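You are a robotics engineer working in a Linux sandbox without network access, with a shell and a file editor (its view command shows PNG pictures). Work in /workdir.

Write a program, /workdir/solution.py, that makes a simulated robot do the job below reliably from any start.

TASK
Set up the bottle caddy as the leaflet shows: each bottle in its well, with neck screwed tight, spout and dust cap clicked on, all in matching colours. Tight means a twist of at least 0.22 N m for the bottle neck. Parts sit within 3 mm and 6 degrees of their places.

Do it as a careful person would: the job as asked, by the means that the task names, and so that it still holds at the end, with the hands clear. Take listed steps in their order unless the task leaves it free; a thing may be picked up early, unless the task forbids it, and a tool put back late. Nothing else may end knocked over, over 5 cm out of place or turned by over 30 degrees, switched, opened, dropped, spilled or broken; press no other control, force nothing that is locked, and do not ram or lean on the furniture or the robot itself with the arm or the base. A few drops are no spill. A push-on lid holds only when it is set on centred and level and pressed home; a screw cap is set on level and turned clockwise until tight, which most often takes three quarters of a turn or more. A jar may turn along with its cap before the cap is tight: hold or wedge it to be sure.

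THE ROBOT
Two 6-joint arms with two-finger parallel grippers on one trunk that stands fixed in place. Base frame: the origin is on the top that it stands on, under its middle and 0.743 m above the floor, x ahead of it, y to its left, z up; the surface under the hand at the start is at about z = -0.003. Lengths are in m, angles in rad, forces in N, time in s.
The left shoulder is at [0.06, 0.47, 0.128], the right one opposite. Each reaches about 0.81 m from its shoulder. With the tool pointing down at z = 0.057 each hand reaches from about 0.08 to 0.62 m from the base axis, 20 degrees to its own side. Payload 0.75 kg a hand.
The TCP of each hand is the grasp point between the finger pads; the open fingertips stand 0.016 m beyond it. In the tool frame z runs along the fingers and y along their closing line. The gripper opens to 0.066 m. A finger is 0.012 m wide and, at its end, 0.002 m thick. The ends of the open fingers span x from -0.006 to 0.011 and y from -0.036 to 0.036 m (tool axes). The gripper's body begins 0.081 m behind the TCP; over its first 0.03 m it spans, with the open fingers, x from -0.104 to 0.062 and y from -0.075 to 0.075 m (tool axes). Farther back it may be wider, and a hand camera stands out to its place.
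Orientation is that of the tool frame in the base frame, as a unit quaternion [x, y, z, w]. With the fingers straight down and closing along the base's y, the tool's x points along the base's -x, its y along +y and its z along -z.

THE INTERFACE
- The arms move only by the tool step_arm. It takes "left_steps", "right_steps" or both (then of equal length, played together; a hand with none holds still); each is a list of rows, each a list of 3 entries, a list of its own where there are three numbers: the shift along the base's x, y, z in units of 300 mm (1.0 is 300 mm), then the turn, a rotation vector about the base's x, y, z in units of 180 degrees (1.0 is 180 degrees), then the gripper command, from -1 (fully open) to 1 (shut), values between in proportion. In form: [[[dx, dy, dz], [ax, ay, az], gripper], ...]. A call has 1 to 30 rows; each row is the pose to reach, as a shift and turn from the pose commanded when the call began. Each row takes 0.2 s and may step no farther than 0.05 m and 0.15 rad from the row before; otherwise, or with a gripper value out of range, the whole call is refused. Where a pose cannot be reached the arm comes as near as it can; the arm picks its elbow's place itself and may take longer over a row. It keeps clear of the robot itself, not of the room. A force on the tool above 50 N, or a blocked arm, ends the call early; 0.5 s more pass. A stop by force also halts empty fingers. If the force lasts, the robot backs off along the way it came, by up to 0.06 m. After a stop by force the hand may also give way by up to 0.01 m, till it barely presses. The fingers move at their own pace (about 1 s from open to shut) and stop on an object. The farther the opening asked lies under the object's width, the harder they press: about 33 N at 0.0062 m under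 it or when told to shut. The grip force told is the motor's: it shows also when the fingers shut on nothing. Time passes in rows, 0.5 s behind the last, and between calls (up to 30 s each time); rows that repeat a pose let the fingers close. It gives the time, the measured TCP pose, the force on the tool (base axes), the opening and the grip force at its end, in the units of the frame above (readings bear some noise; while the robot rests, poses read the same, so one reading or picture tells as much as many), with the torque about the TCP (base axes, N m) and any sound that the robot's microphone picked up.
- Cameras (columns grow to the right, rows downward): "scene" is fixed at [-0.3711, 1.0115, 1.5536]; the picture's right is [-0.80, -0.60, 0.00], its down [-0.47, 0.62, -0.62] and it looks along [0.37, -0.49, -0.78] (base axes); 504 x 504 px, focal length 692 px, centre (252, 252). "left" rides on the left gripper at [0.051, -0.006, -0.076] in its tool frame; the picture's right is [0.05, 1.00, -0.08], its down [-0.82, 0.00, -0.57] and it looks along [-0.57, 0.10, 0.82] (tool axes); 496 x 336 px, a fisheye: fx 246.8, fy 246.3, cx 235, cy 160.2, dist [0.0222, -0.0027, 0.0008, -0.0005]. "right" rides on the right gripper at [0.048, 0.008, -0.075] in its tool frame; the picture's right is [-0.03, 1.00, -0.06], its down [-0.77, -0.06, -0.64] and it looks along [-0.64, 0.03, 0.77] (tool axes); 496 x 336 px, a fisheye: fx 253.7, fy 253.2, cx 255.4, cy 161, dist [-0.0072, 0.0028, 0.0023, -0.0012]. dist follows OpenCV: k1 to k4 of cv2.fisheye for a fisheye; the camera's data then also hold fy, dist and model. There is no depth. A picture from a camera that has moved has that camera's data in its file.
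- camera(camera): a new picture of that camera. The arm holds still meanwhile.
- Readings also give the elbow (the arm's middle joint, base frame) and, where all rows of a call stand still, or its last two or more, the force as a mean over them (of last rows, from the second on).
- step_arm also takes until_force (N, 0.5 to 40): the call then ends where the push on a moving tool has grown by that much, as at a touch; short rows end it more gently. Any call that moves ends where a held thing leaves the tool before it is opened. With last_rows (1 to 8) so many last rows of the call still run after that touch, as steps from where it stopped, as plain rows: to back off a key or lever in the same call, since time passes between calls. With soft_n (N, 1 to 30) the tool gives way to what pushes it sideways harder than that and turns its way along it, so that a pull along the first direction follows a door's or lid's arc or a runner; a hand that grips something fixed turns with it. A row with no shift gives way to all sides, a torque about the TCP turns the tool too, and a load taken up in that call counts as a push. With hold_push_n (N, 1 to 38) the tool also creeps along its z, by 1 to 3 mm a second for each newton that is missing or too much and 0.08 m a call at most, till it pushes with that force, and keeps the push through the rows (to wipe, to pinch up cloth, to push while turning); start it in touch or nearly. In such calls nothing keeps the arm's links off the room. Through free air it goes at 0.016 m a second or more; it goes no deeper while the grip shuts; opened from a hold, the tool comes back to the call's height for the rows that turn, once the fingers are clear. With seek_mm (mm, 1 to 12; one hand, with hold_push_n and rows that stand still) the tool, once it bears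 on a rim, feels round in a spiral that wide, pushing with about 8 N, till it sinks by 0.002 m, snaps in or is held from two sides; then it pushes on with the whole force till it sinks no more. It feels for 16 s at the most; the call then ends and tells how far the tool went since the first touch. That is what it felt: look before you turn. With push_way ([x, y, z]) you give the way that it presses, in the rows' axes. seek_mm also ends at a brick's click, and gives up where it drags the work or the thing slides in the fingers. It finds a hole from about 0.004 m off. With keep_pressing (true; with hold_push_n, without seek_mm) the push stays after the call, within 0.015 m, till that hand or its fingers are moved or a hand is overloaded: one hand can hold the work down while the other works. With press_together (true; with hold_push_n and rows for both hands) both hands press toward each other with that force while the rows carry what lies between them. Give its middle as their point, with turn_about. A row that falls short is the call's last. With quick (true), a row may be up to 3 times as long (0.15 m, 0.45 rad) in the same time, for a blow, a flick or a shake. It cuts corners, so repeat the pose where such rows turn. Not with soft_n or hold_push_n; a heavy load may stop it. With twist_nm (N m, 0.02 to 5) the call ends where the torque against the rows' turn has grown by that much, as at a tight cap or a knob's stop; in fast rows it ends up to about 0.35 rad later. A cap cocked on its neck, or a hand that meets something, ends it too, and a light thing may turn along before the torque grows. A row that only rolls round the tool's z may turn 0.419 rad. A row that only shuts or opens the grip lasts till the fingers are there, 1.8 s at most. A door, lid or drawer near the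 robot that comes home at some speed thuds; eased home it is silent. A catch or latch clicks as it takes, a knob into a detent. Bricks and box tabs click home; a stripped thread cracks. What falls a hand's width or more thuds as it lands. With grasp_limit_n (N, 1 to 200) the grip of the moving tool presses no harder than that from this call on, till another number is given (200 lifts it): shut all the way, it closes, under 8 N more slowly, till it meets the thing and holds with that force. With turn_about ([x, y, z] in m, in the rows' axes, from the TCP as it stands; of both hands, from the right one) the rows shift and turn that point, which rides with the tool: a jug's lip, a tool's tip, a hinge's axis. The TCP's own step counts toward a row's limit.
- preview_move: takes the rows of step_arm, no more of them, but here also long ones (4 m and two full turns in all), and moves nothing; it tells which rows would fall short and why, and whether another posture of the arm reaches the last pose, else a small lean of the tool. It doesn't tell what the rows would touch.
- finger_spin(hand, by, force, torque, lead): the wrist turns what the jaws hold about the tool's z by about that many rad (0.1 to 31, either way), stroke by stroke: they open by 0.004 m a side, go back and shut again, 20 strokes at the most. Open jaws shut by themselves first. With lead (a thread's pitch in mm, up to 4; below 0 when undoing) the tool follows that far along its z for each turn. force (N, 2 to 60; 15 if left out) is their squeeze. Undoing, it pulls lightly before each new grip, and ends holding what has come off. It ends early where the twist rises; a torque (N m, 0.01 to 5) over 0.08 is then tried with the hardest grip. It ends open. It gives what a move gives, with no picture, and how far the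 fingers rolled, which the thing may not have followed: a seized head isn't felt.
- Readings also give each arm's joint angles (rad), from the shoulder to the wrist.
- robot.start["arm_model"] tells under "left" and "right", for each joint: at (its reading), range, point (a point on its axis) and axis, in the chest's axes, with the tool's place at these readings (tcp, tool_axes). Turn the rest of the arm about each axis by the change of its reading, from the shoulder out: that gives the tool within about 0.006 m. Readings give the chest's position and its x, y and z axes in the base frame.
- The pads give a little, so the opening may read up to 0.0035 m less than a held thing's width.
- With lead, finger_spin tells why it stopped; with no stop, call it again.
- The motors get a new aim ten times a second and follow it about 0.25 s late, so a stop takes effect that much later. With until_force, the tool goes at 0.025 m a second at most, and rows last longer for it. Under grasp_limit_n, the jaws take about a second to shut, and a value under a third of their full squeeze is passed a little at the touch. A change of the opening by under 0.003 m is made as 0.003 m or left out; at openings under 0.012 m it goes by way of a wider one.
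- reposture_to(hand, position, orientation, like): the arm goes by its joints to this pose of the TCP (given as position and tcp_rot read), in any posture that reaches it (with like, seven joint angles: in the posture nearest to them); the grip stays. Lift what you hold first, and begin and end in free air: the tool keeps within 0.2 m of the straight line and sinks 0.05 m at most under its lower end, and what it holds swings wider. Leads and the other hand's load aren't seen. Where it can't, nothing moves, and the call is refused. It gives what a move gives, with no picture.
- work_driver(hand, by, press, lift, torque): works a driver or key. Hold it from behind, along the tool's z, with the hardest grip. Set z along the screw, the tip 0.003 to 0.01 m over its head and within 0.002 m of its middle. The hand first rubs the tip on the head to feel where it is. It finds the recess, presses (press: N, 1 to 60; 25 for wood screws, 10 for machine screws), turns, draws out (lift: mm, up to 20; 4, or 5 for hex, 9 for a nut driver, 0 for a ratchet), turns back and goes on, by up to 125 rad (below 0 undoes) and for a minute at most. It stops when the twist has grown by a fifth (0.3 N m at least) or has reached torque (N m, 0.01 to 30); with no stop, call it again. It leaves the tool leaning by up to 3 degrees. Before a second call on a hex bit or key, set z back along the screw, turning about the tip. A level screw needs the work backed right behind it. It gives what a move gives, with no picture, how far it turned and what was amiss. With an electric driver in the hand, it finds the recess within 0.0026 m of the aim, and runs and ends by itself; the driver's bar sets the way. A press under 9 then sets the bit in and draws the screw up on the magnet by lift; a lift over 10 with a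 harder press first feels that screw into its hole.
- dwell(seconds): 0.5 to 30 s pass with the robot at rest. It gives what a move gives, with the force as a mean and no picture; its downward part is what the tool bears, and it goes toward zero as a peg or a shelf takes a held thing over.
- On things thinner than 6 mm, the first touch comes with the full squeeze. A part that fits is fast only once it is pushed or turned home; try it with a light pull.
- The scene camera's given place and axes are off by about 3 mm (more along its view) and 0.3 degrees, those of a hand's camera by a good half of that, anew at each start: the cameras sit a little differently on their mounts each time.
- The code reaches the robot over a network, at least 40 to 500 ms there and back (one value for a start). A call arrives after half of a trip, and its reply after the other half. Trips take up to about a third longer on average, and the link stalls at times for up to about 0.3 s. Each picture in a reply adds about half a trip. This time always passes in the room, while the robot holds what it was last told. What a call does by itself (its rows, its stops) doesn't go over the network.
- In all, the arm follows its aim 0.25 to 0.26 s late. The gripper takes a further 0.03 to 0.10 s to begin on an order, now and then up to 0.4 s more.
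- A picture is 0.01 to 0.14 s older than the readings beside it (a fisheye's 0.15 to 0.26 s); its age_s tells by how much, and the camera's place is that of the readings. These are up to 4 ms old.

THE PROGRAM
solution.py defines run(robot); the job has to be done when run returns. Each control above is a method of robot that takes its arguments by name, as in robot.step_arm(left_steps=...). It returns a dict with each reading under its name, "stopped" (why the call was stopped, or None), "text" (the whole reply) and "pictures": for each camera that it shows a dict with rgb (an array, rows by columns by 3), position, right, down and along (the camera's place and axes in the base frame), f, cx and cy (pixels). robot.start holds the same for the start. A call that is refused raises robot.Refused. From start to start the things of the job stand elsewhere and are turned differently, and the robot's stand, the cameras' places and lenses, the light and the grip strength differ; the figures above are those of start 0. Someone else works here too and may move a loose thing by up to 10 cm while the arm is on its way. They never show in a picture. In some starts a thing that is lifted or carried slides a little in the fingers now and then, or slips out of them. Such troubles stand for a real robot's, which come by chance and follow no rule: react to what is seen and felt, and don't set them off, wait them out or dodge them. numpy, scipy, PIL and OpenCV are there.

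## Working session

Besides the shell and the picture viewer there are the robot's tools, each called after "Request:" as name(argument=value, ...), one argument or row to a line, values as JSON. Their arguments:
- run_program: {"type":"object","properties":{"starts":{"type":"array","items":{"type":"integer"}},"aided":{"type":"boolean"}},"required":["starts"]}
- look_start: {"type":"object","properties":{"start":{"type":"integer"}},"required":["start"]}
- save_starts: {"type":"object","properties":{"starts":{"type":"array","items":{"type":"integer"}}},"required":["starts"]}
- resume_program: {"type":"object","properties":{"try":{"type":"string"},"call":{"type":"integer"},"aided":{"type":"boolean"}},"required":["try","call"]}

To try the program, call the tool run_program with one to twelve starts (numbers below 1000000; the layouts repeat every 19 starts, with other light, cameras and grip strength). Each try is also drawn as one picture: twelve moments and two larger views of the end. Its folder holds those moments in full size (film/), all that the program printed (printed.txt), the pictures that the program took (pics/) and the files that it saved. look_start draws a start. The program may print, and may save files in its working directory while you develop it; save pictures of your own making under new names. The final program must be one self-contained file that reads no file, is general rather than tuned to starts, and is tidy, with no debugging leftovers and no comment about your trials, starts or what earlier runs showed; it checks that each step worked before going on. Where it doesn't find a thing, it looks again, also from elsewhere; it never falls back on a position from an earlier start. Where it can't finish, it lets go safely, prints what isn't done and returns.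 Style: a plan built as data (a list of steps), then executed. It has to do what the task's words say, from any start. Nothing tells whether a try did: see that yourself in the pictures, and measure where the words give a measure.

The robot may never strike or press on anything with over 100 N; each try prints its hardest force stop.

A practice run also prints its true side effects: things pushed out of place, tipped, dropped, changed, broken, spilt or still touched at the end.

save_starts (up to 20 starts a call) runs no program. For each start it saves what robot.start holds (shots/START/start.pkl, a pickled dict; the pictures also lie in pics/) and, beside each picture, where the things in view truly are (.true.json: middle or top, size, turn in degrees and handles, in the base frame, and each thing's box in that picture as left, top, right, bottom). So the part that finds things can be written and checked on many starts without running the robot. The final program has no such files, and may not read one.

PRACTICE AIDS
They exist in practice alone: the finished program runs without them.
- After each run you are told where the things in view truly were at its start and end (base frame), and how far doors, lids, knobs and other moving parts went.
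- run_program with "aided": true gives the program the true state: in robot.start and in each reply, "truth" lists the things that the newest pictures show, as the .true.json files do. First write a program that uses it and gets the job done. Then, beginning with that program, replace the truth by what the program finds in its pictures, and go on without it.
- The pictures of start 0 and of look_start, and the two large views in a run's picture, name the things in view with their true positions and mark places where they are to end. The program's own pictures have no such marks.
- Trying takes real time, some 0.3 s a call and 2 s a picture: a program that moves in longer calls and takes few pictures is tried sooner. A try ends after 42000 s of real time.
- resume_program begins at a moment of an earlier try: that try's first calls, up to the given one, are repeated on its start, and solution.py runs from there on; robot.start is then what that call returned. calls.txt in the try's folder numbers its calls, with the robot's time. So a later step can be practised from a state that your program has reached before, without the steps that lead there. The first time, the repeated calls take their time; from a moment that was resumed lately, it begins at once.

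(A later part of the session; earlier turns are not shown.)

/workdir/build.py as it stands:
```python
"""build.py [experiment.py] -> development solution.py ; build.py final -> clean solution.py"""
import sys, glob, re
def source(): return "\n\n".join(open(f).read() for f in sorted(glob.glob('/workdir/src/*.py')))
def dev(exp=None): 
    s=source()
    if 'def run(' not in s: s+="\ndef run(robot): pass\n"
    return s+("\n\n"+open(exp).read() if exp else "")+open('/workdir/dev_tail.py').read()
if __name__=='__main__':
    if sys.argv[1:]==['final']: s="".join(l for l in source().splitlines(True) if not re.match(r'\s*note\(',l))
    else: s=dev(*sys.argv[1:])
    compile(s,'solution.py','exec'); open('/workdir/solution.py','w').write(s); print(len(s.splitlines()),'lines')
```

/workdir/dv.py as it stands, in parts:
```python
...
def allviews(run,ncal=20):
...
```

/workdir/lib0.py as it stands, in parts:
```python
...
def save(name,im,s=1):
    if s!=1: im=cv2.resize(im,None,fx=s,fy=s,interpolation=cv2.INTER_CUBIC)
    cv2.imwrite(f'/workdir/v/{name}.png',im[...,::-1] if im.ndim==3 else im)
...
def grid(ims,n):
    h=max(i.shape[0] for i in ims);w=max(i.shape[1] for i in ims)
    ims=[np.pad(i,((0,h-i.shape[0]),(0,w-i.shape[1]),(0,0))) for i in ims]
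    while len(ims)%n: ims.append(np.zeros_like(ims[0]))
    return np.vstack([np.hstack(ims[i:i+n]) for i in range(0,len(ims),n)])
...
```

```bash
cd /workdir && cat src/00_head.py src/10_geom.py src/20_arm.py
```

```text
"""Sets up the bottle caddy: bottles, necks, spouts, dust caps and the jigger, in the leaflet's order.

The hand cameras first survey the table. Those pictures calibrate the arms and give a model of the
furniture and the parts. Each step of PLAN is then planned in that model, guided by close-up
pictures, and checked before the next one begins.
"""
import itertools
from collections import namedtuple

import cv2
import numpy as np
from scipy.sparse import coo_matrix
from scipy.sparse.csgraph import connected_components
from scipy.spatial import ConvexHull
from scipy.spatial.transform import Rotation

MM, DEG = 1e-3, np.pi / 180
X, Y, Z = np.eye(3)
COLOURS = ("green", "orange", "red", "yellow")


class Setback(Exception):
    """A step did not work out; it may be tried again."""
# ---------------------------------------------------------------- geometry
# A pose is a 4 x 4 matrix; most functions also take stacks of them.

def length(v):
    return np.linalg.norm(v, axis=-1)


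def unit(v):
    v = np.asarray(v, float)
    return v / (length(v)[..., None] + 1e-12)


def dot(a, b):
    return np.sum(a * b, axis=-1)


def heading(angle):
    return np.stack([np.cos(angle), np.sin(angle), np.zeros(np.shape(angle))], -1)


def pose(rotation, position):
    shape = np.broadcast_shapes(np.shape(rotation)[:-2], np.shape(position)[:-1])
    out = np.zeros(shape + (4, 4))
    out[..., :3, :3], out[..., :3, 3], out[..., 3, 3] = rotation, position, 1
    return out


def shift(vector):
    return pose(np.eye(3), np.asarray(vector, float))


def turn(axis, angle=1.0):
    vector = np.asarray(axis, float) * np.asarray(angle, float)[..., None]
    matrix = Rotation.from_rotvec(vector.reshape(-1, 3)).as_matrix()
    return pose(matrix.reshape(vector.shape + (3,)), np.zeros(3))


def frame(z, y, position):
    """The pose whose z axis is z and whose y axis is as near to y as can be."""
    z, y = np.broadcast_arrays(unit(z), y)
    x = unit(np.cross(y, z))
    return pose(np.stack([x, np.cross(z, x), z], -1), position)


def inverse(a):
    back = np.swapaxes(a[..., :3, :3], -1, -2)
    return pose(back, -(back @ a[..., :3, 3:])[..., 0])


def carry(a, points):
    """Points given in the frame a, in the frame that a is given in."""
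    return points @ np.swapaxes(a[..., :3, :3], -1, -2) + (a[..., None, :3, 3] if np.ndim(points) > 1 else a[..., :3, 3])


def nudged(a, step):
    """The pose a, shifted and turned along its own axes by a 6-vector."""
    return a @ shift(step[..., :3]) @ turn(step[..., 3:])


def gap(a, b):
    """Shift and rotation vector, in base axes, that lead from pose b to pose a."""
    spin = a[..., :3, :3] @ np.swapaxes(b[..., :3, :3], -1, -2)
    return a[..., :3, 3] - b[..., :3, 3], Rotation.from_matrix(spin).as_rotvec()


def between(a, b, count):
    """Poses along the straight way from a to b, both included."""
    move, spin = gap(b, a)
    share = np.linspace(0, 1, count)
    return pose(turn(spin, share)[:, :3, :3] @ a[:3, :3], a[:3, 3] + share[:, None] * move)


def solve(residuals, start, spread, scales, noise):
    """Robust Gauss-Newton. Each unknown has a prior of 0 +- spread; residuals gives one row a measurement."""
    x = np.array(start, float)
    for scale in scales:
        miss = residuals(x)
        weight = 1 / (1 + dot(miss, miss) / scale ** 2)[:, None] / noise
        slope = np.stack([((residuals(x + d) - miss) * weight).ravel() / 1e-6 for d in np.eye(len(x)) * 1e-6], 1)
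        normal = slope.T @ slope + np.diag(1 / np.square(spread))
        x -= np.linalg.solve(normal, slope.T @ (miss * weight).ravel() + x / np.square(spread))
    return x
# ---------------------------------------------------------------- arms

UPPER_ARM, FOREARM, HAND = np.array([0.05955, 0.0, 0.3]), 0.3, 0.19974
FULL_OPENING = 0.066
JOINT_PLAY = np.array([3.0, 8.0, 7.0, 5.0, 6.0, 5.0]) * 1e-3  # how far friction lets a joint trail its aim
JOINT_LOW = np.array([-2.6, -1.7, 0.38, -2.95, 0.2, -2.98])
JOINT_HIGH = np.array([2.6, 1.19, 3.0, 2.95, 2.16, 2.98])


class Link:
    """The connection to the robot, with its newest readings."""

    def __init__(self, robot):
        self.robot, self.reading = robot, robot.start

    def __call__(self, control, **arguments):
        try:
            reply = getattr(self.robot, control)(**arguments)
        except self.robot.Refused as refusal:
            raise Setback(f"{control} was refused: {refusal}") from refusal
        if "left_position" in reply:
            self.reading = reply
        return reply


class Arm:
    """One arm. Joint angles and poses are the true ones: the readings plus the calibrated offsets."""

    def __init__(self, link, side):
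        self.link, self.side, self.sign = link, side, 1 if side == "left" else -1
        self.shoulder = np.add(link.reading["chest position"], link.reading["arm_model"][side]["point"][1]).round(3)
        self.offset = np.zeros(6)
        self.aim = self.read_joints()  # what the motors were last told
        self.sag = np.zeros(6)  # aim less reading, in the middle of the play
        self.sense = np.zeros(6)  # the way that each joint last went
        self.opening = FULL_OPENING
        self.told_mount = inverse(self.read_pose()) @ camera_pose(link.reading["pictures"][side])
        self.mount = self.told_mount

    def read(self, name):
        return np.array(self.link.reading[f"{self.side}_{name}"])

    def read_pose(self):
        return pose(Rotation.from_quat(self.read("tcp_rot")).as_matrix(), self.read("position"))

    def read_joints(self):
        told = np.delete(self.read("joint angles"), 2) * [-self.sign, 1, 1, -self.sign, 1, -self.sign]
        solved = self.joints_for(self.read_pose())
        return (told + solved) / 2 if np.abs(told - solved).max() < 0.02 else told

    @property
    def joints(self):
        return self.read_joints() + self.offset

    @property
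    def pose(self):
        return self.tool(self.joints)

    @property
    def width(self):
        return float(self.read("gripper_width"))

    def links(self, q):
        """Poses of the upper arm, forearm, wrist and tool."""
        upper = shift(self.shoulder) @ turn(Z, q[..., 0]) @ turn(Y, q[..., 1])
        fore = upper @ shift(UPPER_ARM) @ turn(Y, q[..., 2])
        wrist = fore @ shift(Z * FOREARM) @ turn(Z, q[..., 3]) @ turn(Y, q[..., 4])
        return upper, fore, wrist, wrist @ turn(Z, q[..., 5]) @ shift(Z * HAND)

    def tool(self, q):
        return self.links(q)[3]

    def joints_for(self, tool):
        """Elbow-up joint angles; out of reach the elbow is straight, which lies beyond its limit."""
        wrist = tool[..., :3, 3] - HAND * tool[..., :3, 2] - self.shoulder
        span, upper = length(wrist), length(UPPER_ARM)
        waist = np.arctan2(wrist[..., 1], wrist[..., 0])
        slope = np.arctan2(length(wrist[..., :2]), wrist[..., 2])
        rise = np.arccos(np.clip((upper ** 2 + span ** 2 - FOREARM ** 2) / (2 * upper * span), -1, 1))
        fore = slope + np.arccos(np.clip((FOREARM ** 2 + span ** 2 - upper ** 2) / (2 * FOREARM * span), -1, 1))
        lean = slope - rise - np.arctan2(UPPER_ARM[0], UPPER_ARM[2])
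        m = turn(Y, -fore) @ turn(Z, -waist) @ tool
        return np.stack([waist, lean, fore - lean, np.arctan2(m[..., 1, 2], m[..., 0, 2]),
                         np.arccos(np.clip(m[..., 2, 2], -1, 1)), np.arctan2(m[..., 2, 1], -m[..., 2, 0])], -1)

    def jacobian(self, q):
        return np.hstack(gap(self.tool(q + np.eye(6) * 1e-6), self.tool(q))).T / 1e-6

    def send(self, aims, **options):
        """Runs the motors through these aims, one row each."""
        for first in range(0, len(aims), 22):
            batch = np.array(aims[first:first + 22])
            moves, spins = gap(self.tool(batch), self.tool(self.aim))
            grip = float(np.clip(1 - 2 * self.opening / FULL_OPENING, -1, 1))
            rows = [[(m / 0.3).tolist(), (s / np.pi).tolist(), grip] for m, s in zip(moves, spins)]
            reply = self.link("step_arm", **{f"{self.side}_steps": rows}, **options)
            self.aim = batch[-1]
            if reply["stopped"]:
                self.aim, self.sense = self.read_joints(), np.zeros(6)
                raise Setback(f"the {self.side} arm stopped: {reply['stopped']}")
        return reply

    def glide(self, path, pace=1.0, **options):
        """Follows a path of joint angles, easing in and out, with each aim ahead by the joint's play."""
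        path = np.vstack([self.joints, path])
        path = np.vstack([np.linspace(a, b, 2 + int(np.abs(b - a).max() / 0.05))[:-1]
                          for a, b in zip(path, path[1:])] + [path[-1]])
        tools = self.tool(path)
        moves, spins = gap(tools[1:], tools[:-1])
        rows = np.max([length(moves) / 0.036, length(spins) / 0.115, np.abs(np.diff(path, axis=0)).max(1) / 0.2], 0)
        way = np.append(0, np.cumsum(rows + 1e-9))
        for count in itertools.count(2):
            k = np.arange(count)
            speed = np.minimum(pace, np.minimum(0.35 * (k + 1), 0.04 * 2.2 ** np.minimum(k[::-1], 9)))
            if speed.sum() >= way[-1]:
                break
        marks = np.append(0, np.cumsum(speed)) / speed.sum() * way[-1]
        stops = np.stack([np.interp(marks, way, column) for column in path.T], 1)
        aims, lead = [], np.clip(self.aim - self.read_joints() - self.sag, -JOINT_PLAY, JOINT_PLAY)
        excess = self.aim - self.read_joints() - self.sag - lead
        for k, (before, after) in enumerate(zip(stops, stops[1:])):
            lead = np.clip(lead + 8 * (after - before), -JOINT_PLAY, JOINT_PLAY)
            aims.append(after - self.offset + self.sag + lead + excess * max(0, 1 - (k + 1) / min(count, 4)))
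        reply = self.send(aims, **options)
        moved = (np.abs(lead) == JOINT_PLAY) | (np.abs(self.joints - path[-1]) > 0.003)
        self.sag += 0.85 * moved * np.clip(path[-1] - self.joints, -0.04, 0.04) * options.get("learn", 1)
        return reply

    def line(self, goal, pace=1.0, **options):
        """Takes the tool straight to a pose."""
        path = self.joints_for(between(self.pose, goal, 9))[1:]
        return self.glide(path, pace, **options)

    def settle(self, goal, within=0.8 * MM):
        """Works off what friction and sag have left between the tool and a nearby pose."""
        for _ in range(5):
            move, spin = gap(goal, self.pose)
            if length(move) < within and length(spin) < 0.8 * DEG:
                break
            self.glide(self.joints_for(goal), 0.2)

    def grip(self, opening, **options):
        self.opening = opening
        return self.send([self.aim] * 2, **options)
```

```bash
cd /workdir && cat src/30_view.py src/40_calib.py exp/common.py exp/e4.py
```

```text
# ---------------------------------------------------------------- pictures

def camera_pose(picture):
    axes = np.column_stack([picture["right"], picture["down"], picture["along"]])
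    return pose(Rotation.from_matrix(axes).as_matrix(), picture["position"])


class View:
    """A hand camera's picture, with the arm's state when it was taken."""

    def __init__(self, arm, picture):
        self.arm, self.rgb, self.width = arm, picture["rgb"], arm.width
        self.focal = np.array([picture["f"], picture["fy"]])
        self.centre = np.array([picture["cx"], picture["cy"]]) - 0.5
        self.lens = np.append(np.array(picture["dist"])[::-1], 1)
        self.reading = arm.joints_for(camera_pose(picture) @ inverse(arm.told_mount))
        self.place()

    def place(self):
        self.tool = self.arm.tool(self.reading + self.arm.offset)
        self.pose = self.tool @ self.arm.mount

    @property
    def eye(self):
        return self.pose[:3, 3]

    def pixels(self, local):
        """Where points given in the camera's frame show."""
        radius = length(local[..., :2]) + 1e-12
        angle = np.arctan2(radius, local[..., 2])
        bent = angle * np.polyval(self.lens, np.minimum(angle, 1.3) ** 2)
        return local[..., :2] * (bent / radius)[..., None] * self.focal + self.centre

    def project(self, points):
        return self.pixels((points - self.eye) @ self.pose[:3, :3])

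    def bearings(self, pixels):
        """Unit rays through pixels, in the camera's frame."""
        flat = (pixels - self.centre) / self.focal
        angle = bent = length(flat) + 1e-12
        for _ in range(4):
            angle = bent / np.polyval(self.lens, np.minimum(angle, 1.3) ** 2)
        return np.concatenate([flat * (np.sin(angle) / bent)[..., None], np.cos(angle)[..., None]], -1)

    def rays(self, pixels):
        return self.bearings(pixels) @ self.pose[:3, :3].T

    def in_field(self, pixels, margin=2):
        inside = ((pixels > margin) & (pixels < np.array(self.rgb.shape[1::-1]) - 1 - margin)).all(-1)
        return inside & (length((pixels - self.centre) / self.focal) < 1.04)

    def clear_mask(self):
        rows, columns = np.indices(self.rgb.shape[:2])
        dark = cv2.GaussianBlur(self.rgb, (0, 0), 2).astype(float)
        dark = (dark.max(2) < 130) & (dark.max(2) - dark.min(2) < 22)
        dark = cv2.dilate(cv2.erode(dark.astype(np.uint8), np.ones((7, 7))), np.ones((19, 19)))
        return self.in_field(np.dstack([columns, rows])) & (dark == 0)
# ---------------------------------------------------------------- calibration

def match_features(views):
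    """Picture number and bearing of every feature, and the pairs of features that look alike."""
    sift = cv2.SIFT_create(nfeatures=900, contrastThreshold=0.012, enable_precise_upscale=True)
    bearings, looks = [], []
    for view in views:
        keys, look = sift.detectAndCompute(cv2.cvtColor(view.rgb, cv2.COLOR_RGB2GRAY), view.clear_mask().astype(np.uint8))
        look = np.zeros((0, 128), np.float32) if look is None else look
        bearings.append(view.bearings(np.array([key.pt for key in keys]).reshape(-1, 2)))
        looks.append(np.sqrt(look / (look.sum(1, keepdims=True) + 1e-9)))
    first = np.cumsum([0] + [len(look) for look in looks])
    pairs = []
    for i, j in itertools.combinations([k for k, look in enumerate(looks) if len(look) > 1], 2):
        unlike = 1 - looks[i] @ looks[j].T
        best, nearest = unlike.argmin(1), np.partition(unlike, 1, axis=1)
        good = np.flatnonzero((nearest[:, 0] < 0.6 * nearest[:, 1]) & (unlike.argmin(0)[best] == np.arange(len(best))))
        pairs.append(np.column_stack([good + first[i], best[good] + first[j]]))
    return np.repeat(np.arange(len(views)), np.diff(first)), np.vstack(bearings), np.vstack(pairs)


def intersect(eyes, rays, track):
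    """The point nearest to the rays of each track, and by what angle each ray misses its point."""
    across = np.eye(3) - rays[:, :, None] * rays[:, None, :]
    gather = coo_matrix((np.ones(len(track)), (track, np.arange(len(track))))).tocsr()
    normal = (gather @ across.reshape(-1, 9)).reshape(-1, 3, 3) + 1e-9 * np.eye(3)
    points = np.linalg.solve(normal, (gather @ dot(across, eyes[:, None]))[..., None])[..., 0]
    return points, unit(points[track] - eyes) - rays


def calibrate(arms, views):
    """Finds the joint offsets and camera mounts under which the pictures agree. Returns the points seen."""
    source, bearings, pairs = match_features(views)
    owner = np.array([arms.index(view.arm) for view in views])
    readings = np.array([view.reading for view in views])
    spread = np.tile(np.r_[np.array([0.7, 0.7, 0.7, 4, 3, 3]) * DEG, [2.5 * MM] * 3, [0.3 * DEG] * 3], 2)

    def sights(x, features):
        cameras = np.empty((len(views), 4, 4))
        for k, (arm, own) in enumerate(zip(arms, x.reshape(2, 12))):
            cameras[owner == k] = arm.tool(readings[owner == k] + own[:6]) @ nudged(arm.told_mount, own[6:])
        cameras = cameras[source[features]]
        return cameras[:, :3, 3], dot(cameras[:, :3, :3], bearings[features, None])

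    def skew_miss(x):
        (eye_a, ray_a), (eye_b, ray_b) = sights(x, pairs[:, 0]), sights(x, pairs[:, 1])
        base = unit(eye_b - eye_a)
        side_a, side_b = np.cross(base, ray_a), np.cross(base, ray_b)
        return (dot(side_a, ray_b) / np.sqrt(dot(side_a, side_a) + dot(side_b, side_b) + 1e-9))[:, None]

    def agreeing(x, limit):
        points, miss = intersect(*sights(x, pairs.ravel()), np.arange(pairs.size) // 2)
        return pairs[(length(miss).reshape(-1, 2).max(1) < limit) & (length(points) < 2)]

    x = np.zeros(24)
    pairs = agreeing(x, 8 * DEG)
    x = solve(skew_miss, x, spread, np.geomspace(0.08, 0.003, 12), 0.004)
    pairs = agreeing(x, 0.006)
    label = connected_components(coo_matrix((np.ones(len(pairs)), pairs.T), (len(source),) * 2), directed=False)[1]
    features = np.unique(pairs)
    for limit in (0.03, 0.008, 0.005):
        track = np.unique(label[features], return_inverse=True)[1]
        features = features[length(intersect(*sights(x, features), track)[1]) < limit]
        features = features[np.bincount(label[features])[label[features]] > 1]
        if len(features) < 300:
            raise Setback("the pictures show too little to calibrate the arms")
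        track = np.unique(label[features], return_inverse=True)[1]
        x = solve(lambda x: intersect(*sights(x, features), track)[1], x, spread, [0.003] * 2, 0.003)
    for arm, own in zip(arms, x.reshape(2, 12)):
        arm.offset, arm.mount = own[:6], nudged(arm.told_mount, own[6:])
    for view in views:
        view.place()
    points, miss = intersect(*sights(x, features), track)
    note("calib", len(pairs), (owner[source[pairs[:, 0]]] != owner[source[pairs[:, 1]]]).sum(), len(features), np.median(length(miss)) * 230, "\n", (x.reshape(2, 12) / np.r_[[DEG] * 6, [MM] * 3, [DEG] * 3]).round(2))
    return points[np.bincount(track) > 2]
def hand(p, yaw=0, tilt=0, way=0):
    "tool down, turned by yaw, fingers tilted toward azimuth way"
    return shift(p) @ turn(heading((way - 90) * DEG), tilt * DEG) @ turn(Z, yaw * DEG) @ turn(Y, np.pi)
def snap(arm):
    return View(arm, arm.link("camera", camera=arm.side)["pictures"][arm.side])
def goto(arm, T):
    q = arm.joints_for(T)
    if (q < JOINT_LOW).any() or (q > JOINT_HIGH).any(): note("UNREACHABLE", T[:3,3], q); return False
    arm.glide(q); e = gap(arm.pose, T); note("goto", arm.side, T[:3,3], (e[0] / MM).round(1), (e[1] / DEG).round(1), (arm.sag*1e3).round(0)); return True
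def home(arm): goto(arm, hand([.33, .38 * arm.sign, .27]))
SV = [(.42,.40,.25,0,10,180),(.40,.30,.27,-50,15,0),(.33,.38,.24,-100,25,150),(.34,.2,.24,-70,25,-20),(.30,.08,.23,0,20,0),(.33,.05,.22,-60,0,0),(.26,.10,.22,-150,20,180),(.17,.17,.22,-110,20,170),(.22,.25,.2,20,25,170),(.3,.3,.26,70,20,90)]
def begin(robot):
    link = Link(robot); arms = [Arm(link, "left"), Arm(link, "right")]; V = []
    for a in arms:
        T = a.pose.copy(); T[2, 3] = .26; a.line(T); home(a)
    for a in arms:
        for x,y,z,yaw,tilt,way in SV:
            if goto(a, hand([x, y * a.sign, z], yaw * a.sign, tilt, way * a.sign)): V.append(snap(a))
        home(a)
    P = calibrate(arms, V)
    return link, arms, V, P
def hand(p, yaw=0, tilt=0, way=0):
    "tool down, turned by yaw, fingers tilted toward azimuth way"
    return shift(p) @ turn(heading((way - 90) * DEG), tilt * DEG) @ turn(Z, yaw * DEG) @ turn(Y, np.pi)
def snap(arm):
    return View(arm, arm.link("camera", camera=arm.side)["pictures"][arm.side])
def goto(arm, T):
    q = arm.joints_for(T)
    if (q < JOINT_LOW).any() or (q > JOINT_HIGH).any(): note("UNREACHABLE", T[:3,3], q); return False
    arm.glide(q); e = gap(arm.pose, T); note("goto", arm.side, T[:3,3], (e[0] / MM).round(1), (e[1] / DEG).round(1), (arm.sag*1e3).round(0)); return True
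def home(arm): goto(arm, hand([.33, .38 * arm.sign, .27]))
SV = [(.42,.40,.25,0,10,180),(.40,.30,.27,-50,15,0),(.33,.38,.24,-100,25,150),(.34,.2,.24,-70,25,-20),(.30,.08,.23,0,20,0),(.33,.05,.22,-60,0,0),(.26,.10,.22,-150,20,180),(.17,.17,.22,-110,20,170),(.22,.25,.2,20,25,170),(.3,.3,.26,70,20,90)]
def begin(robot):
    link = Link(robot); arms = [Arm(link, "left"), Arm(link, "right")]; V = []
    for a in arms:
        T = a.pose.copy(); T[2, 3] = .26; a.line(T); home(a)
    for a in arms:
        for x,y,z,yaw,tilt,way in SV:
            if goto(a, hand([x, y * a.sign, z], yaw * a.sign, tilt, way * a.sign)): V.append(snap(a))
        home(a)
    P = calibrate(arms, V)
    return link, arms, V, P
def experiment(robot):
    link, (L, R), V, P = begin(robot)
    for w in (.045, .02, 0, .066):
        for a in (L, R): a.grip(w); note("width", a.width); snap(a)
    # the left gripper seen by the right camera
    goto(R, hand([.28, -.10, .27], 90, 50, 90))
    for yaw in (0, -45, -90, -135, -180):
        goto(L, hand([.28, .06, .22], yaw)); snap(R)
    home(L); home(R)
    for a, p in ((L, [.255, .329, 0]), (R, [.257, -.345, .004]), (R, [.175, -.307, .03]), (L, [.33, .275, .08]), (L, [.405, .168, .1]), (L, [.28, .12, .09]), (R, [.26, -.17, .05]), (R, [.26, -.07, .06])):
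        goto(a, hand(np.array(p) + [.03, 0, .17], -30 * a.sign))
        for yaw, tilt in ((0, 15), (-60, 25), (-120, 10), (-30, -20)):
            T = hand(p, yaw * a.sign, tilt, yaw * a.sign) @ shift(-Z * (.095 if p[2] == 0 else .06))
            q = a.joints_for(T)
            if a is R and np.sin(q[0]) * np.sin(-q[1]) > .25: continue
            if goto(a, T): snap(a)
        a.line(hand(np.array(p) + [.03, 0, .17], -30 * a.sign)); home(a)
    def show(a, b, p, yaw, o):
        T = hand(p, yaw); goto(a, shift(Z * .17) @ T); a.grip(o); a.line(shift(Z * .03) @ T); a.settle(shift(Z * .03) @ T); snap(a); a.line(T, .3); a.settle(T); note("at", gap(a.pose, T)); snap(a)
        a.grip(0); note("held", a.width, a.read("grasp_force")); a.line(shift(Z * .17) @ T); snap(a); home(a)
        goto(b, hand([.28, .02 * b.sign, .27], -90 * b.sign, 50, -90 * b.sign))
        for y, t in ((0, 0), (-90, 0), (90, 0), (-90, 70)):
            if goto(a, hand([.28, .05 * a.sign, .27], y * a.sign, t, -90 * a.sign)): snap(b)
        home(b); home(a); goto(a, shift(Z * .17) @ T); a.line(T); a.grip(o); a.line(shift(Z * .17) @ T); a.grip(.066); home(a)
    show(L, R, [.255, .329, .010], 17, .04)
    show(R, L, [.461, -.314, .034], 0, .05)
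```

View /workdir/start0/pics/000_scene.png

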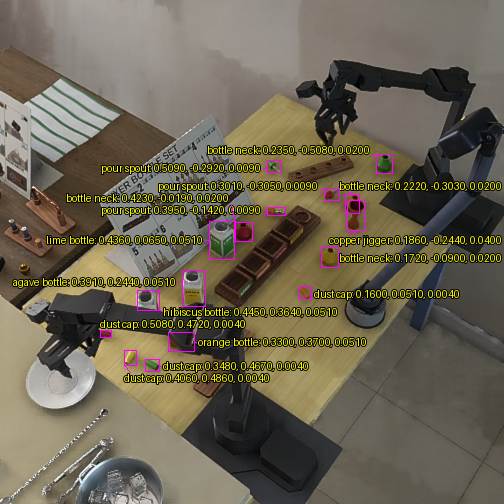

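```bash
cd /workdir && cat > /tmp/t.py <<'E'
from dv import *
link,arms,V,P=allviews('006_start3',20)
save('g',grid([v.rgb for v in V[:20]],4))
save('g2',grid([V[i].rgb for i in (33,34,37,38,40,42,45,47,50,53,56,59)],4))
E
PYTHONPATH=. python3 /tmp/t.py; ls runs/006_start3 v; cat shots/3/pics/000_scene.true.json | head -c 2500
```

```text
runs/006_start3:
calls.txt
film
film.png
log.pkl
notes.txt
pics
printed.txt
solution.py

v:
a.png
b.png
m0.png
m1.png
m2.png
{"time_s": 0.0, "things": [{"name": "lime bottle", "centre": [0.419, -0.154, 0.046], "size": [0.05, 0.05, 0.11], "yaw": -87.0, "tilt": 0, "foot_top_z": [-0.009, 0.102], "box": [210, 171, 239, 218]}, {"name": "orange bottle", "centre": [0.369, 0.056, 0.046], "size": [0.05, 0.05, 0.11], "yaw": 171.0, "tilt": 0, "foot_top_z": [-0.009, 0.102], "box": [180, 248, 216, 297]}, {"name": "hibiscus bottle", "centre": [0.558, 0.251, 0.046], "size": [0.05, 0.05, 0.11], "yaw": 107.0, "tilt": 0, "foot_top_z": [-0.009, 0.102], "box": [45, 289, 90, 334]}, {"name": "agave bottle", "centre": [0.405, 0.168, 0.046], "size": [0.05, 0.05, 0.11], "yaw": 0.0, "tilt": 0, "foot_top_z": [-0.009, 0.102], "box": [135, 285, 176, 333]}, {"name": "copper jigger", "centre": [0.33, 0.275, 0.036], "size": [0.044, 0.044, 0.089], "yaw": -166.0, "tilt": 0, "foot_top_z": [-0.009, 0.08], "box": [144, 352, 172, 389]}, {"name": "bottle neck", "centre": [0.461, -0.314, 0.015], "size": [0.05, 0.05, 0.048], "yaw": 109.0, "tilt": 0, "foot_top_z": [-0.009, 0.039], "box": [231, 141, 250, 165]}, {"name": "pour spout", "centre": [0.222, -0.521, 0.004], "size": [0.025, 0.025, 0.056], "yaw": -54.0, "tilt": 90, "foot_top_z": [-0.011, 0.018], "box": [346, 128, 368, 138]}, {"name": "dust cap", "centre": [0.084, 0.153, 0.013], "size": [0.018, 0.018, 0.035], "yaw": 72.0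, "tilt": 92, "foot_top_z": [0.001, 0.025], "box": [295, 368, 314, 386]}, {"name": "bottle neck", "centre": [0.247, -0.432, 0.015], "size": [0.05, 0.05, 0.048], "yaw": -91.0, "tilt": 0, "foot_top_z": [-0.009, 0.039], "box": [325, 138, 346, 162]}, {"name": "pour spout", "centre": [0.257, -0.345, 0.004], "size": [0.025, 0.025, 0.056], "yaw": -69.0, "tilt": 90, "foot_top_z": [-0.009, 0.016], "box": [312, 164, 327, 181]}, {"name": "dust cap", "centre": [0.255, 0.329, -0.001], "size": [0.018, 0.018, 0.035], "yaw": 107.0, "tilt": 91, "foot_top_z": [-0.013, 0.011], "box": [171, 415, 191, 427]}, {"name": "bottle neck", "centre": [0.175, -0.307, 0.015], "size": [0.05, 0.05, 0.048], "yaw": 60.0, "tilt": 0, "foot_top_z": [-0.009, 0.039], "box": [333, 182, 355, 207]}, {"name": "pour spout", "centre": [0.334, -0.474, 0.018], "size": [0.025, 0.025, 0.056], "yaw": 148.0, "tilt": 90, "foot_top_z": [0.006, 0.031], "box": [304, 119, 320, 135]}, {"name": "dust cap", "centre": [0.209, 0.354, -0.001], "size": [0.018, 0.018, 0.035], "yaw": 170.0, "tilt": 91, "foot_top_z": [-0.013, 0.011], "box": [192, 434, 205, 448]}, {"name": "bottle neck", "centre": [0.022, -0.26, 0.0Traceback (most recent call last):
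  File "/tmp/t.py", line 1, in <module>
    from dv import *
  File "/workdir/dv.py", line 5, in <module>
    sys.path.insert(0,'/tmp'); S=importlib.import_module(f'S{os.getpid()}'); S.ECHO=True
                                 ~~~~~~~~~~~~~~~~~~~~~~~^^^^^^^^^^^^^^^^^^^
    return _bootstrap._gcd_import(name[level:], package, level)
           ~~~~~~~~~~~~~~~~~~~~~~^^^^^^^^^^^^^^^^^^^^^^^^^^^^^^
  File "/tmp/S1786.py", line 10, in <module>
    import cv2
ModuleNotFoundError: No module named 'cv2'
```

```bash
cd /workdir && cat > py <<'E'
#!/usr/bin/env bash
cd /workdir; PYTHONPATH=/workdir:$PYTHONPATH OPENBLAS_NUM_THREADS=1 exec python3 "$@"
E
chmod +x py; ./py /tmp/t.py
```

```text
[0] calib 1350 543 1615 0.2015 
 [[-1.23  0.48 -0.35  3.51  1.98  0.21  1.96  0.56 -1.43 -0.05 -0.02 -0.04]
 [ 0.41  0.06  0.19 -1.2   1.6  -1.59  0.78  1.01 -0.58 -0.05  0.12  0.06]]
```

View /workdir/v/g.png

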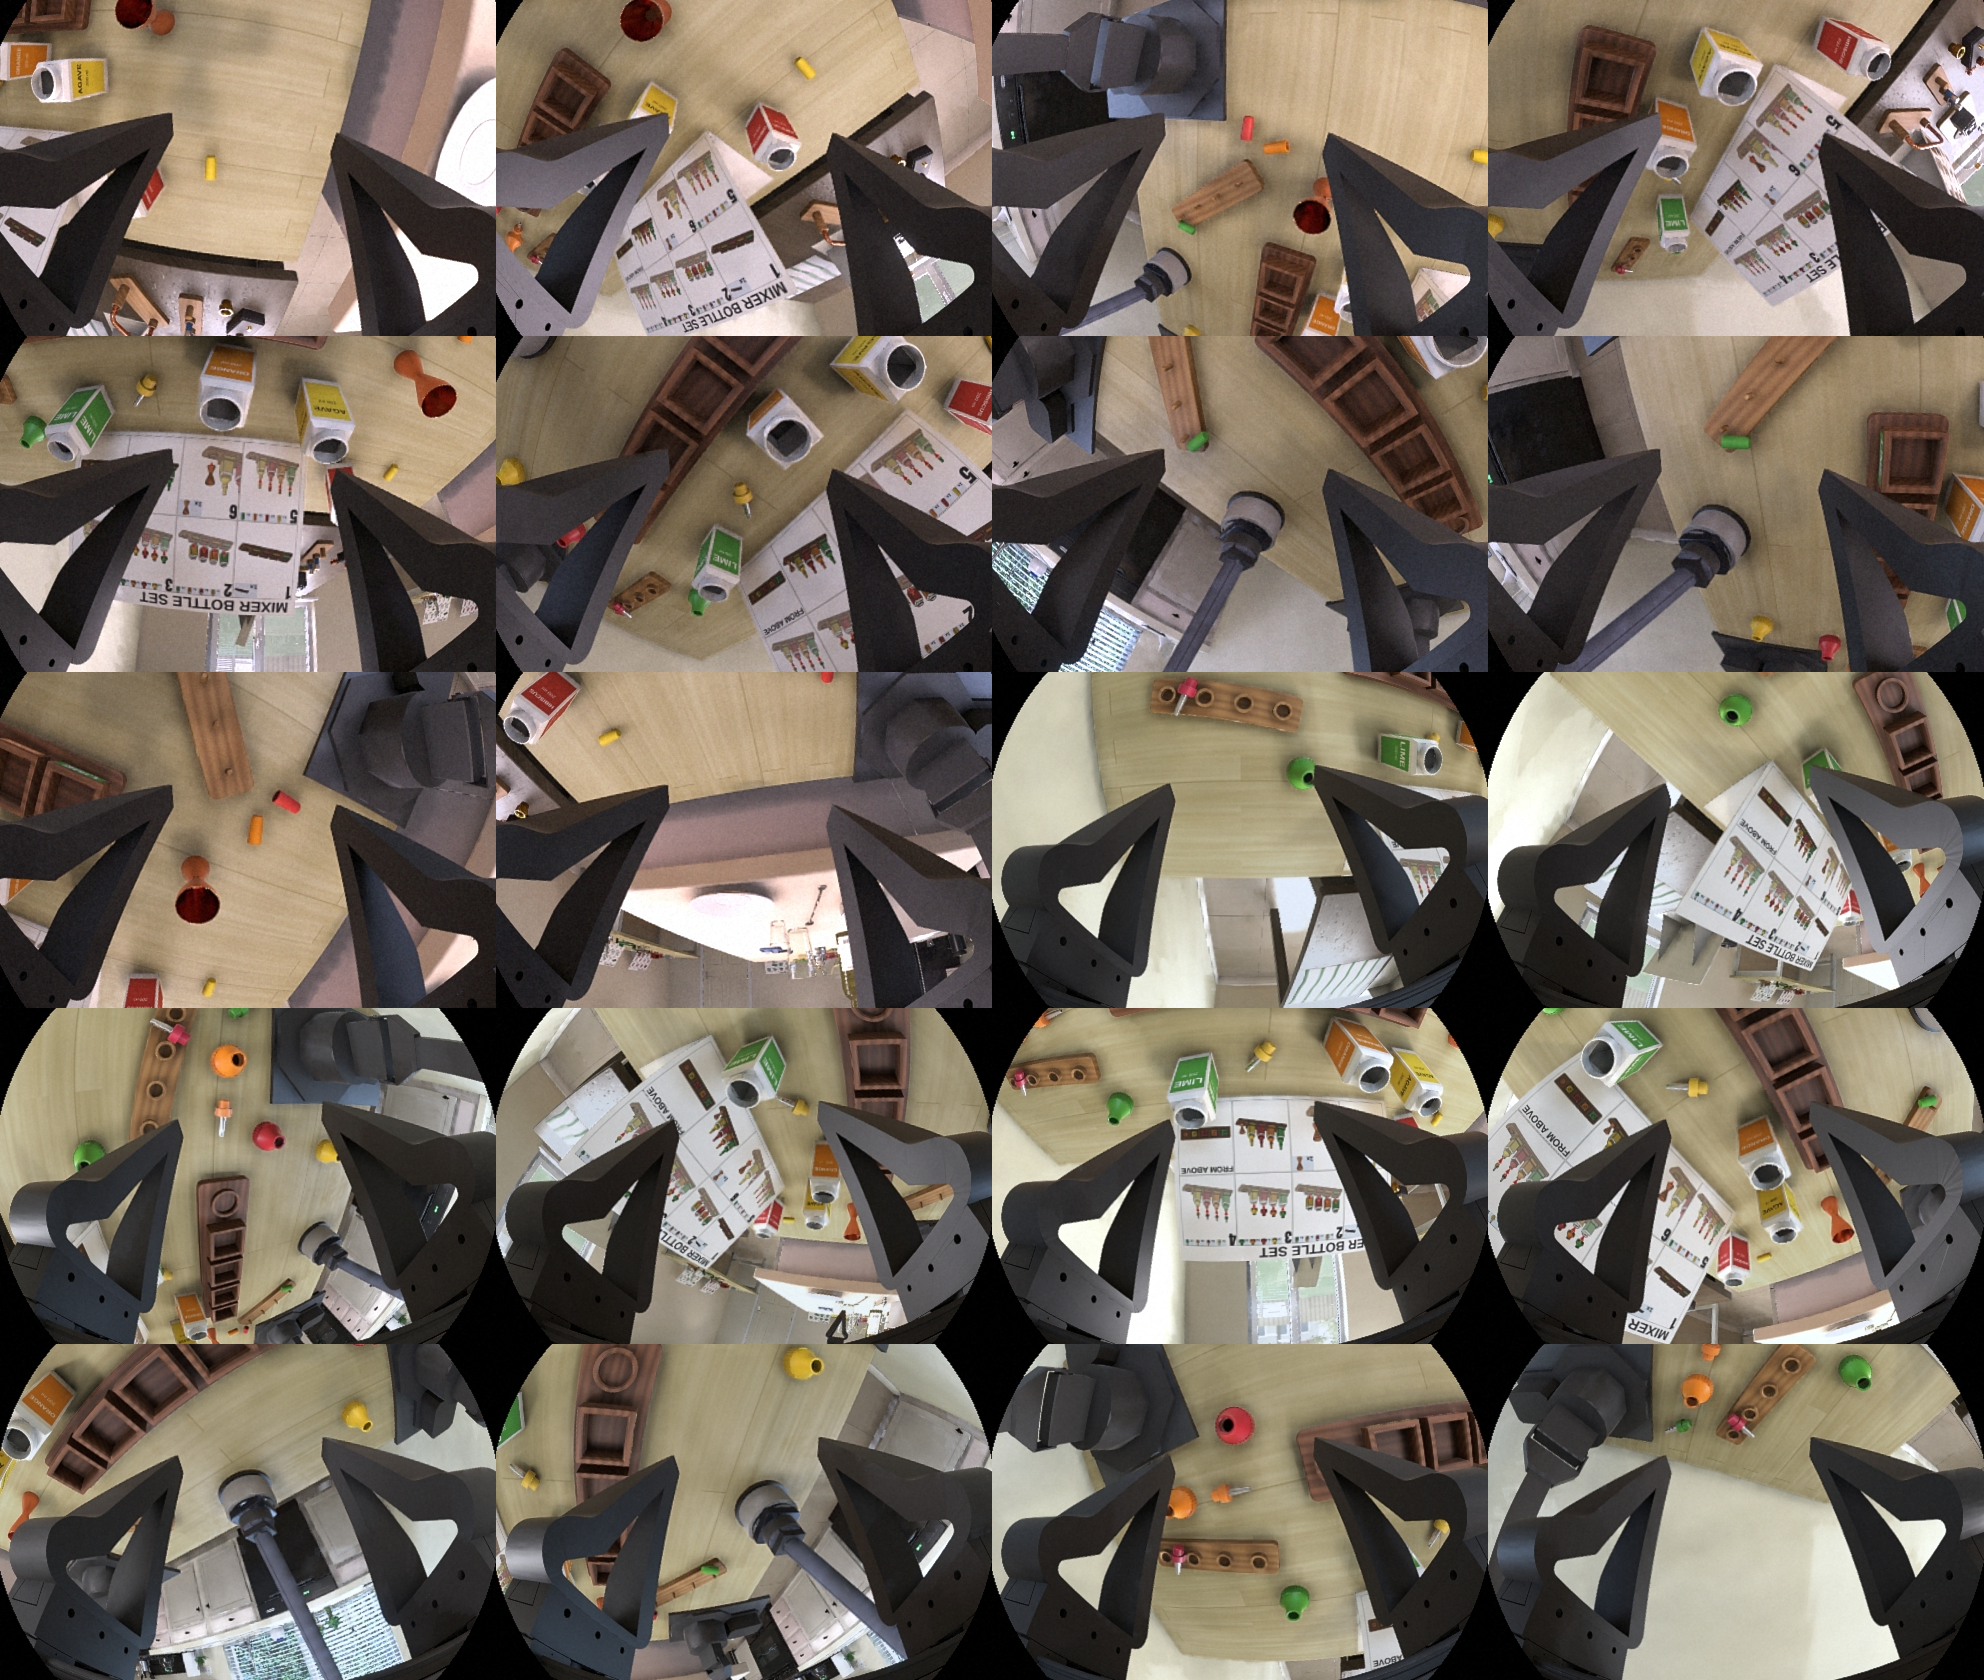

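View /workdir/v/g2.png

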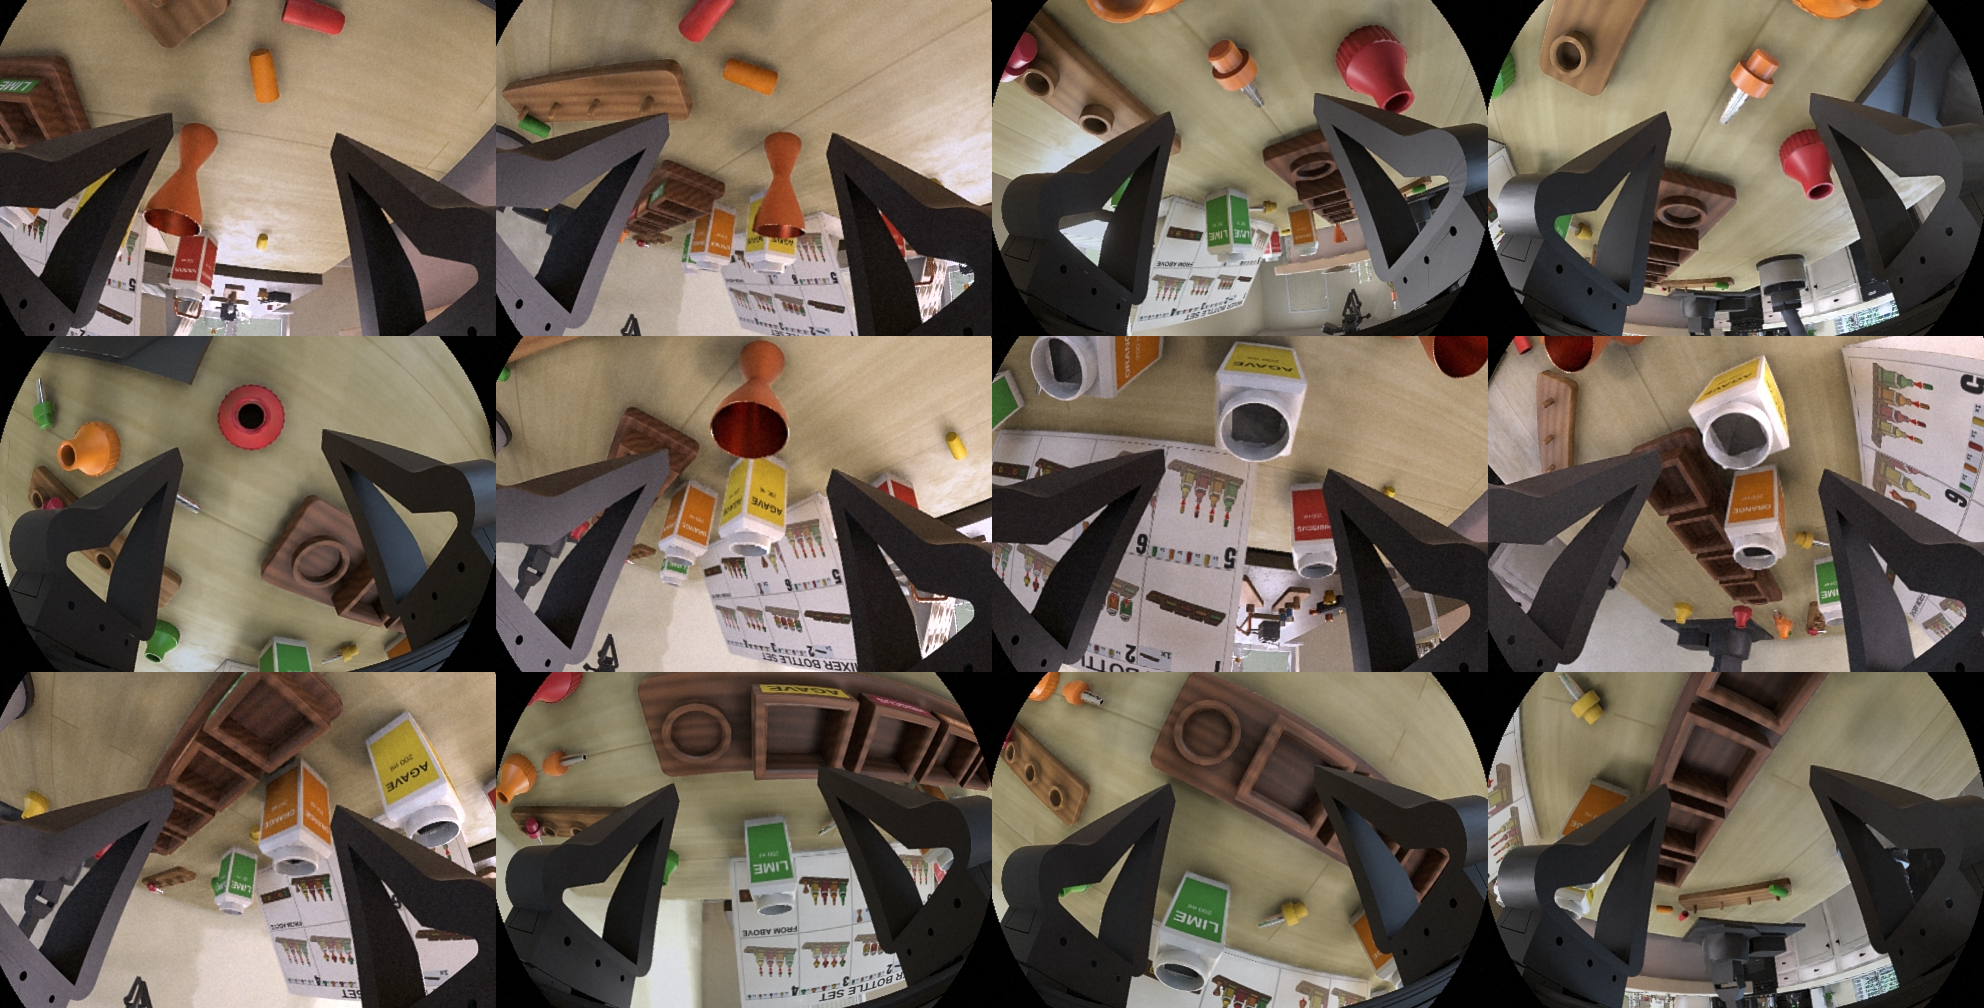

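```bash
cd /workdir && cat > /tmp/t.py <<'E'
from dv import *
link,arms,V,P=allviews('006_start3',20)
def crop(i,x,y,w=110,s=4): 
    im=V[i].rgb; x=int(np.clip(x-w//2,0,496-w)); y=int(np.clip(y-w//2,0,336-w)); return cv2.resize(im[y:y+w,x:x+w],(440,440),interpolation=cv2.INTER_CUBIC)
save('g',grid([crop(45,265,65,130),crop(47,250,80,130),crop(53,305,60,130),crop(53,200,60),crop(37,240,70,90),crop(37,380,70),crop(40,250,80,90),crop(33,265,75,70)],4))
save('g2',grid([V[i].rgb for i in (61,62,63,68,69,70)],3))
E
./py /tmp/t.py
```

```text
[0] calib 1350 543 1615 0.2015 
 [[-1.23  0.48 -0.35  3.51  1.98  0.21  1.96  0.56 -1.43 -0.05 -0.02 -0.04]
 [ 0.41  0.06  0.19 -1.2   1.6  -1.59  0.78  1.01 -0.58 -0.05  0.12  0.06]]
```

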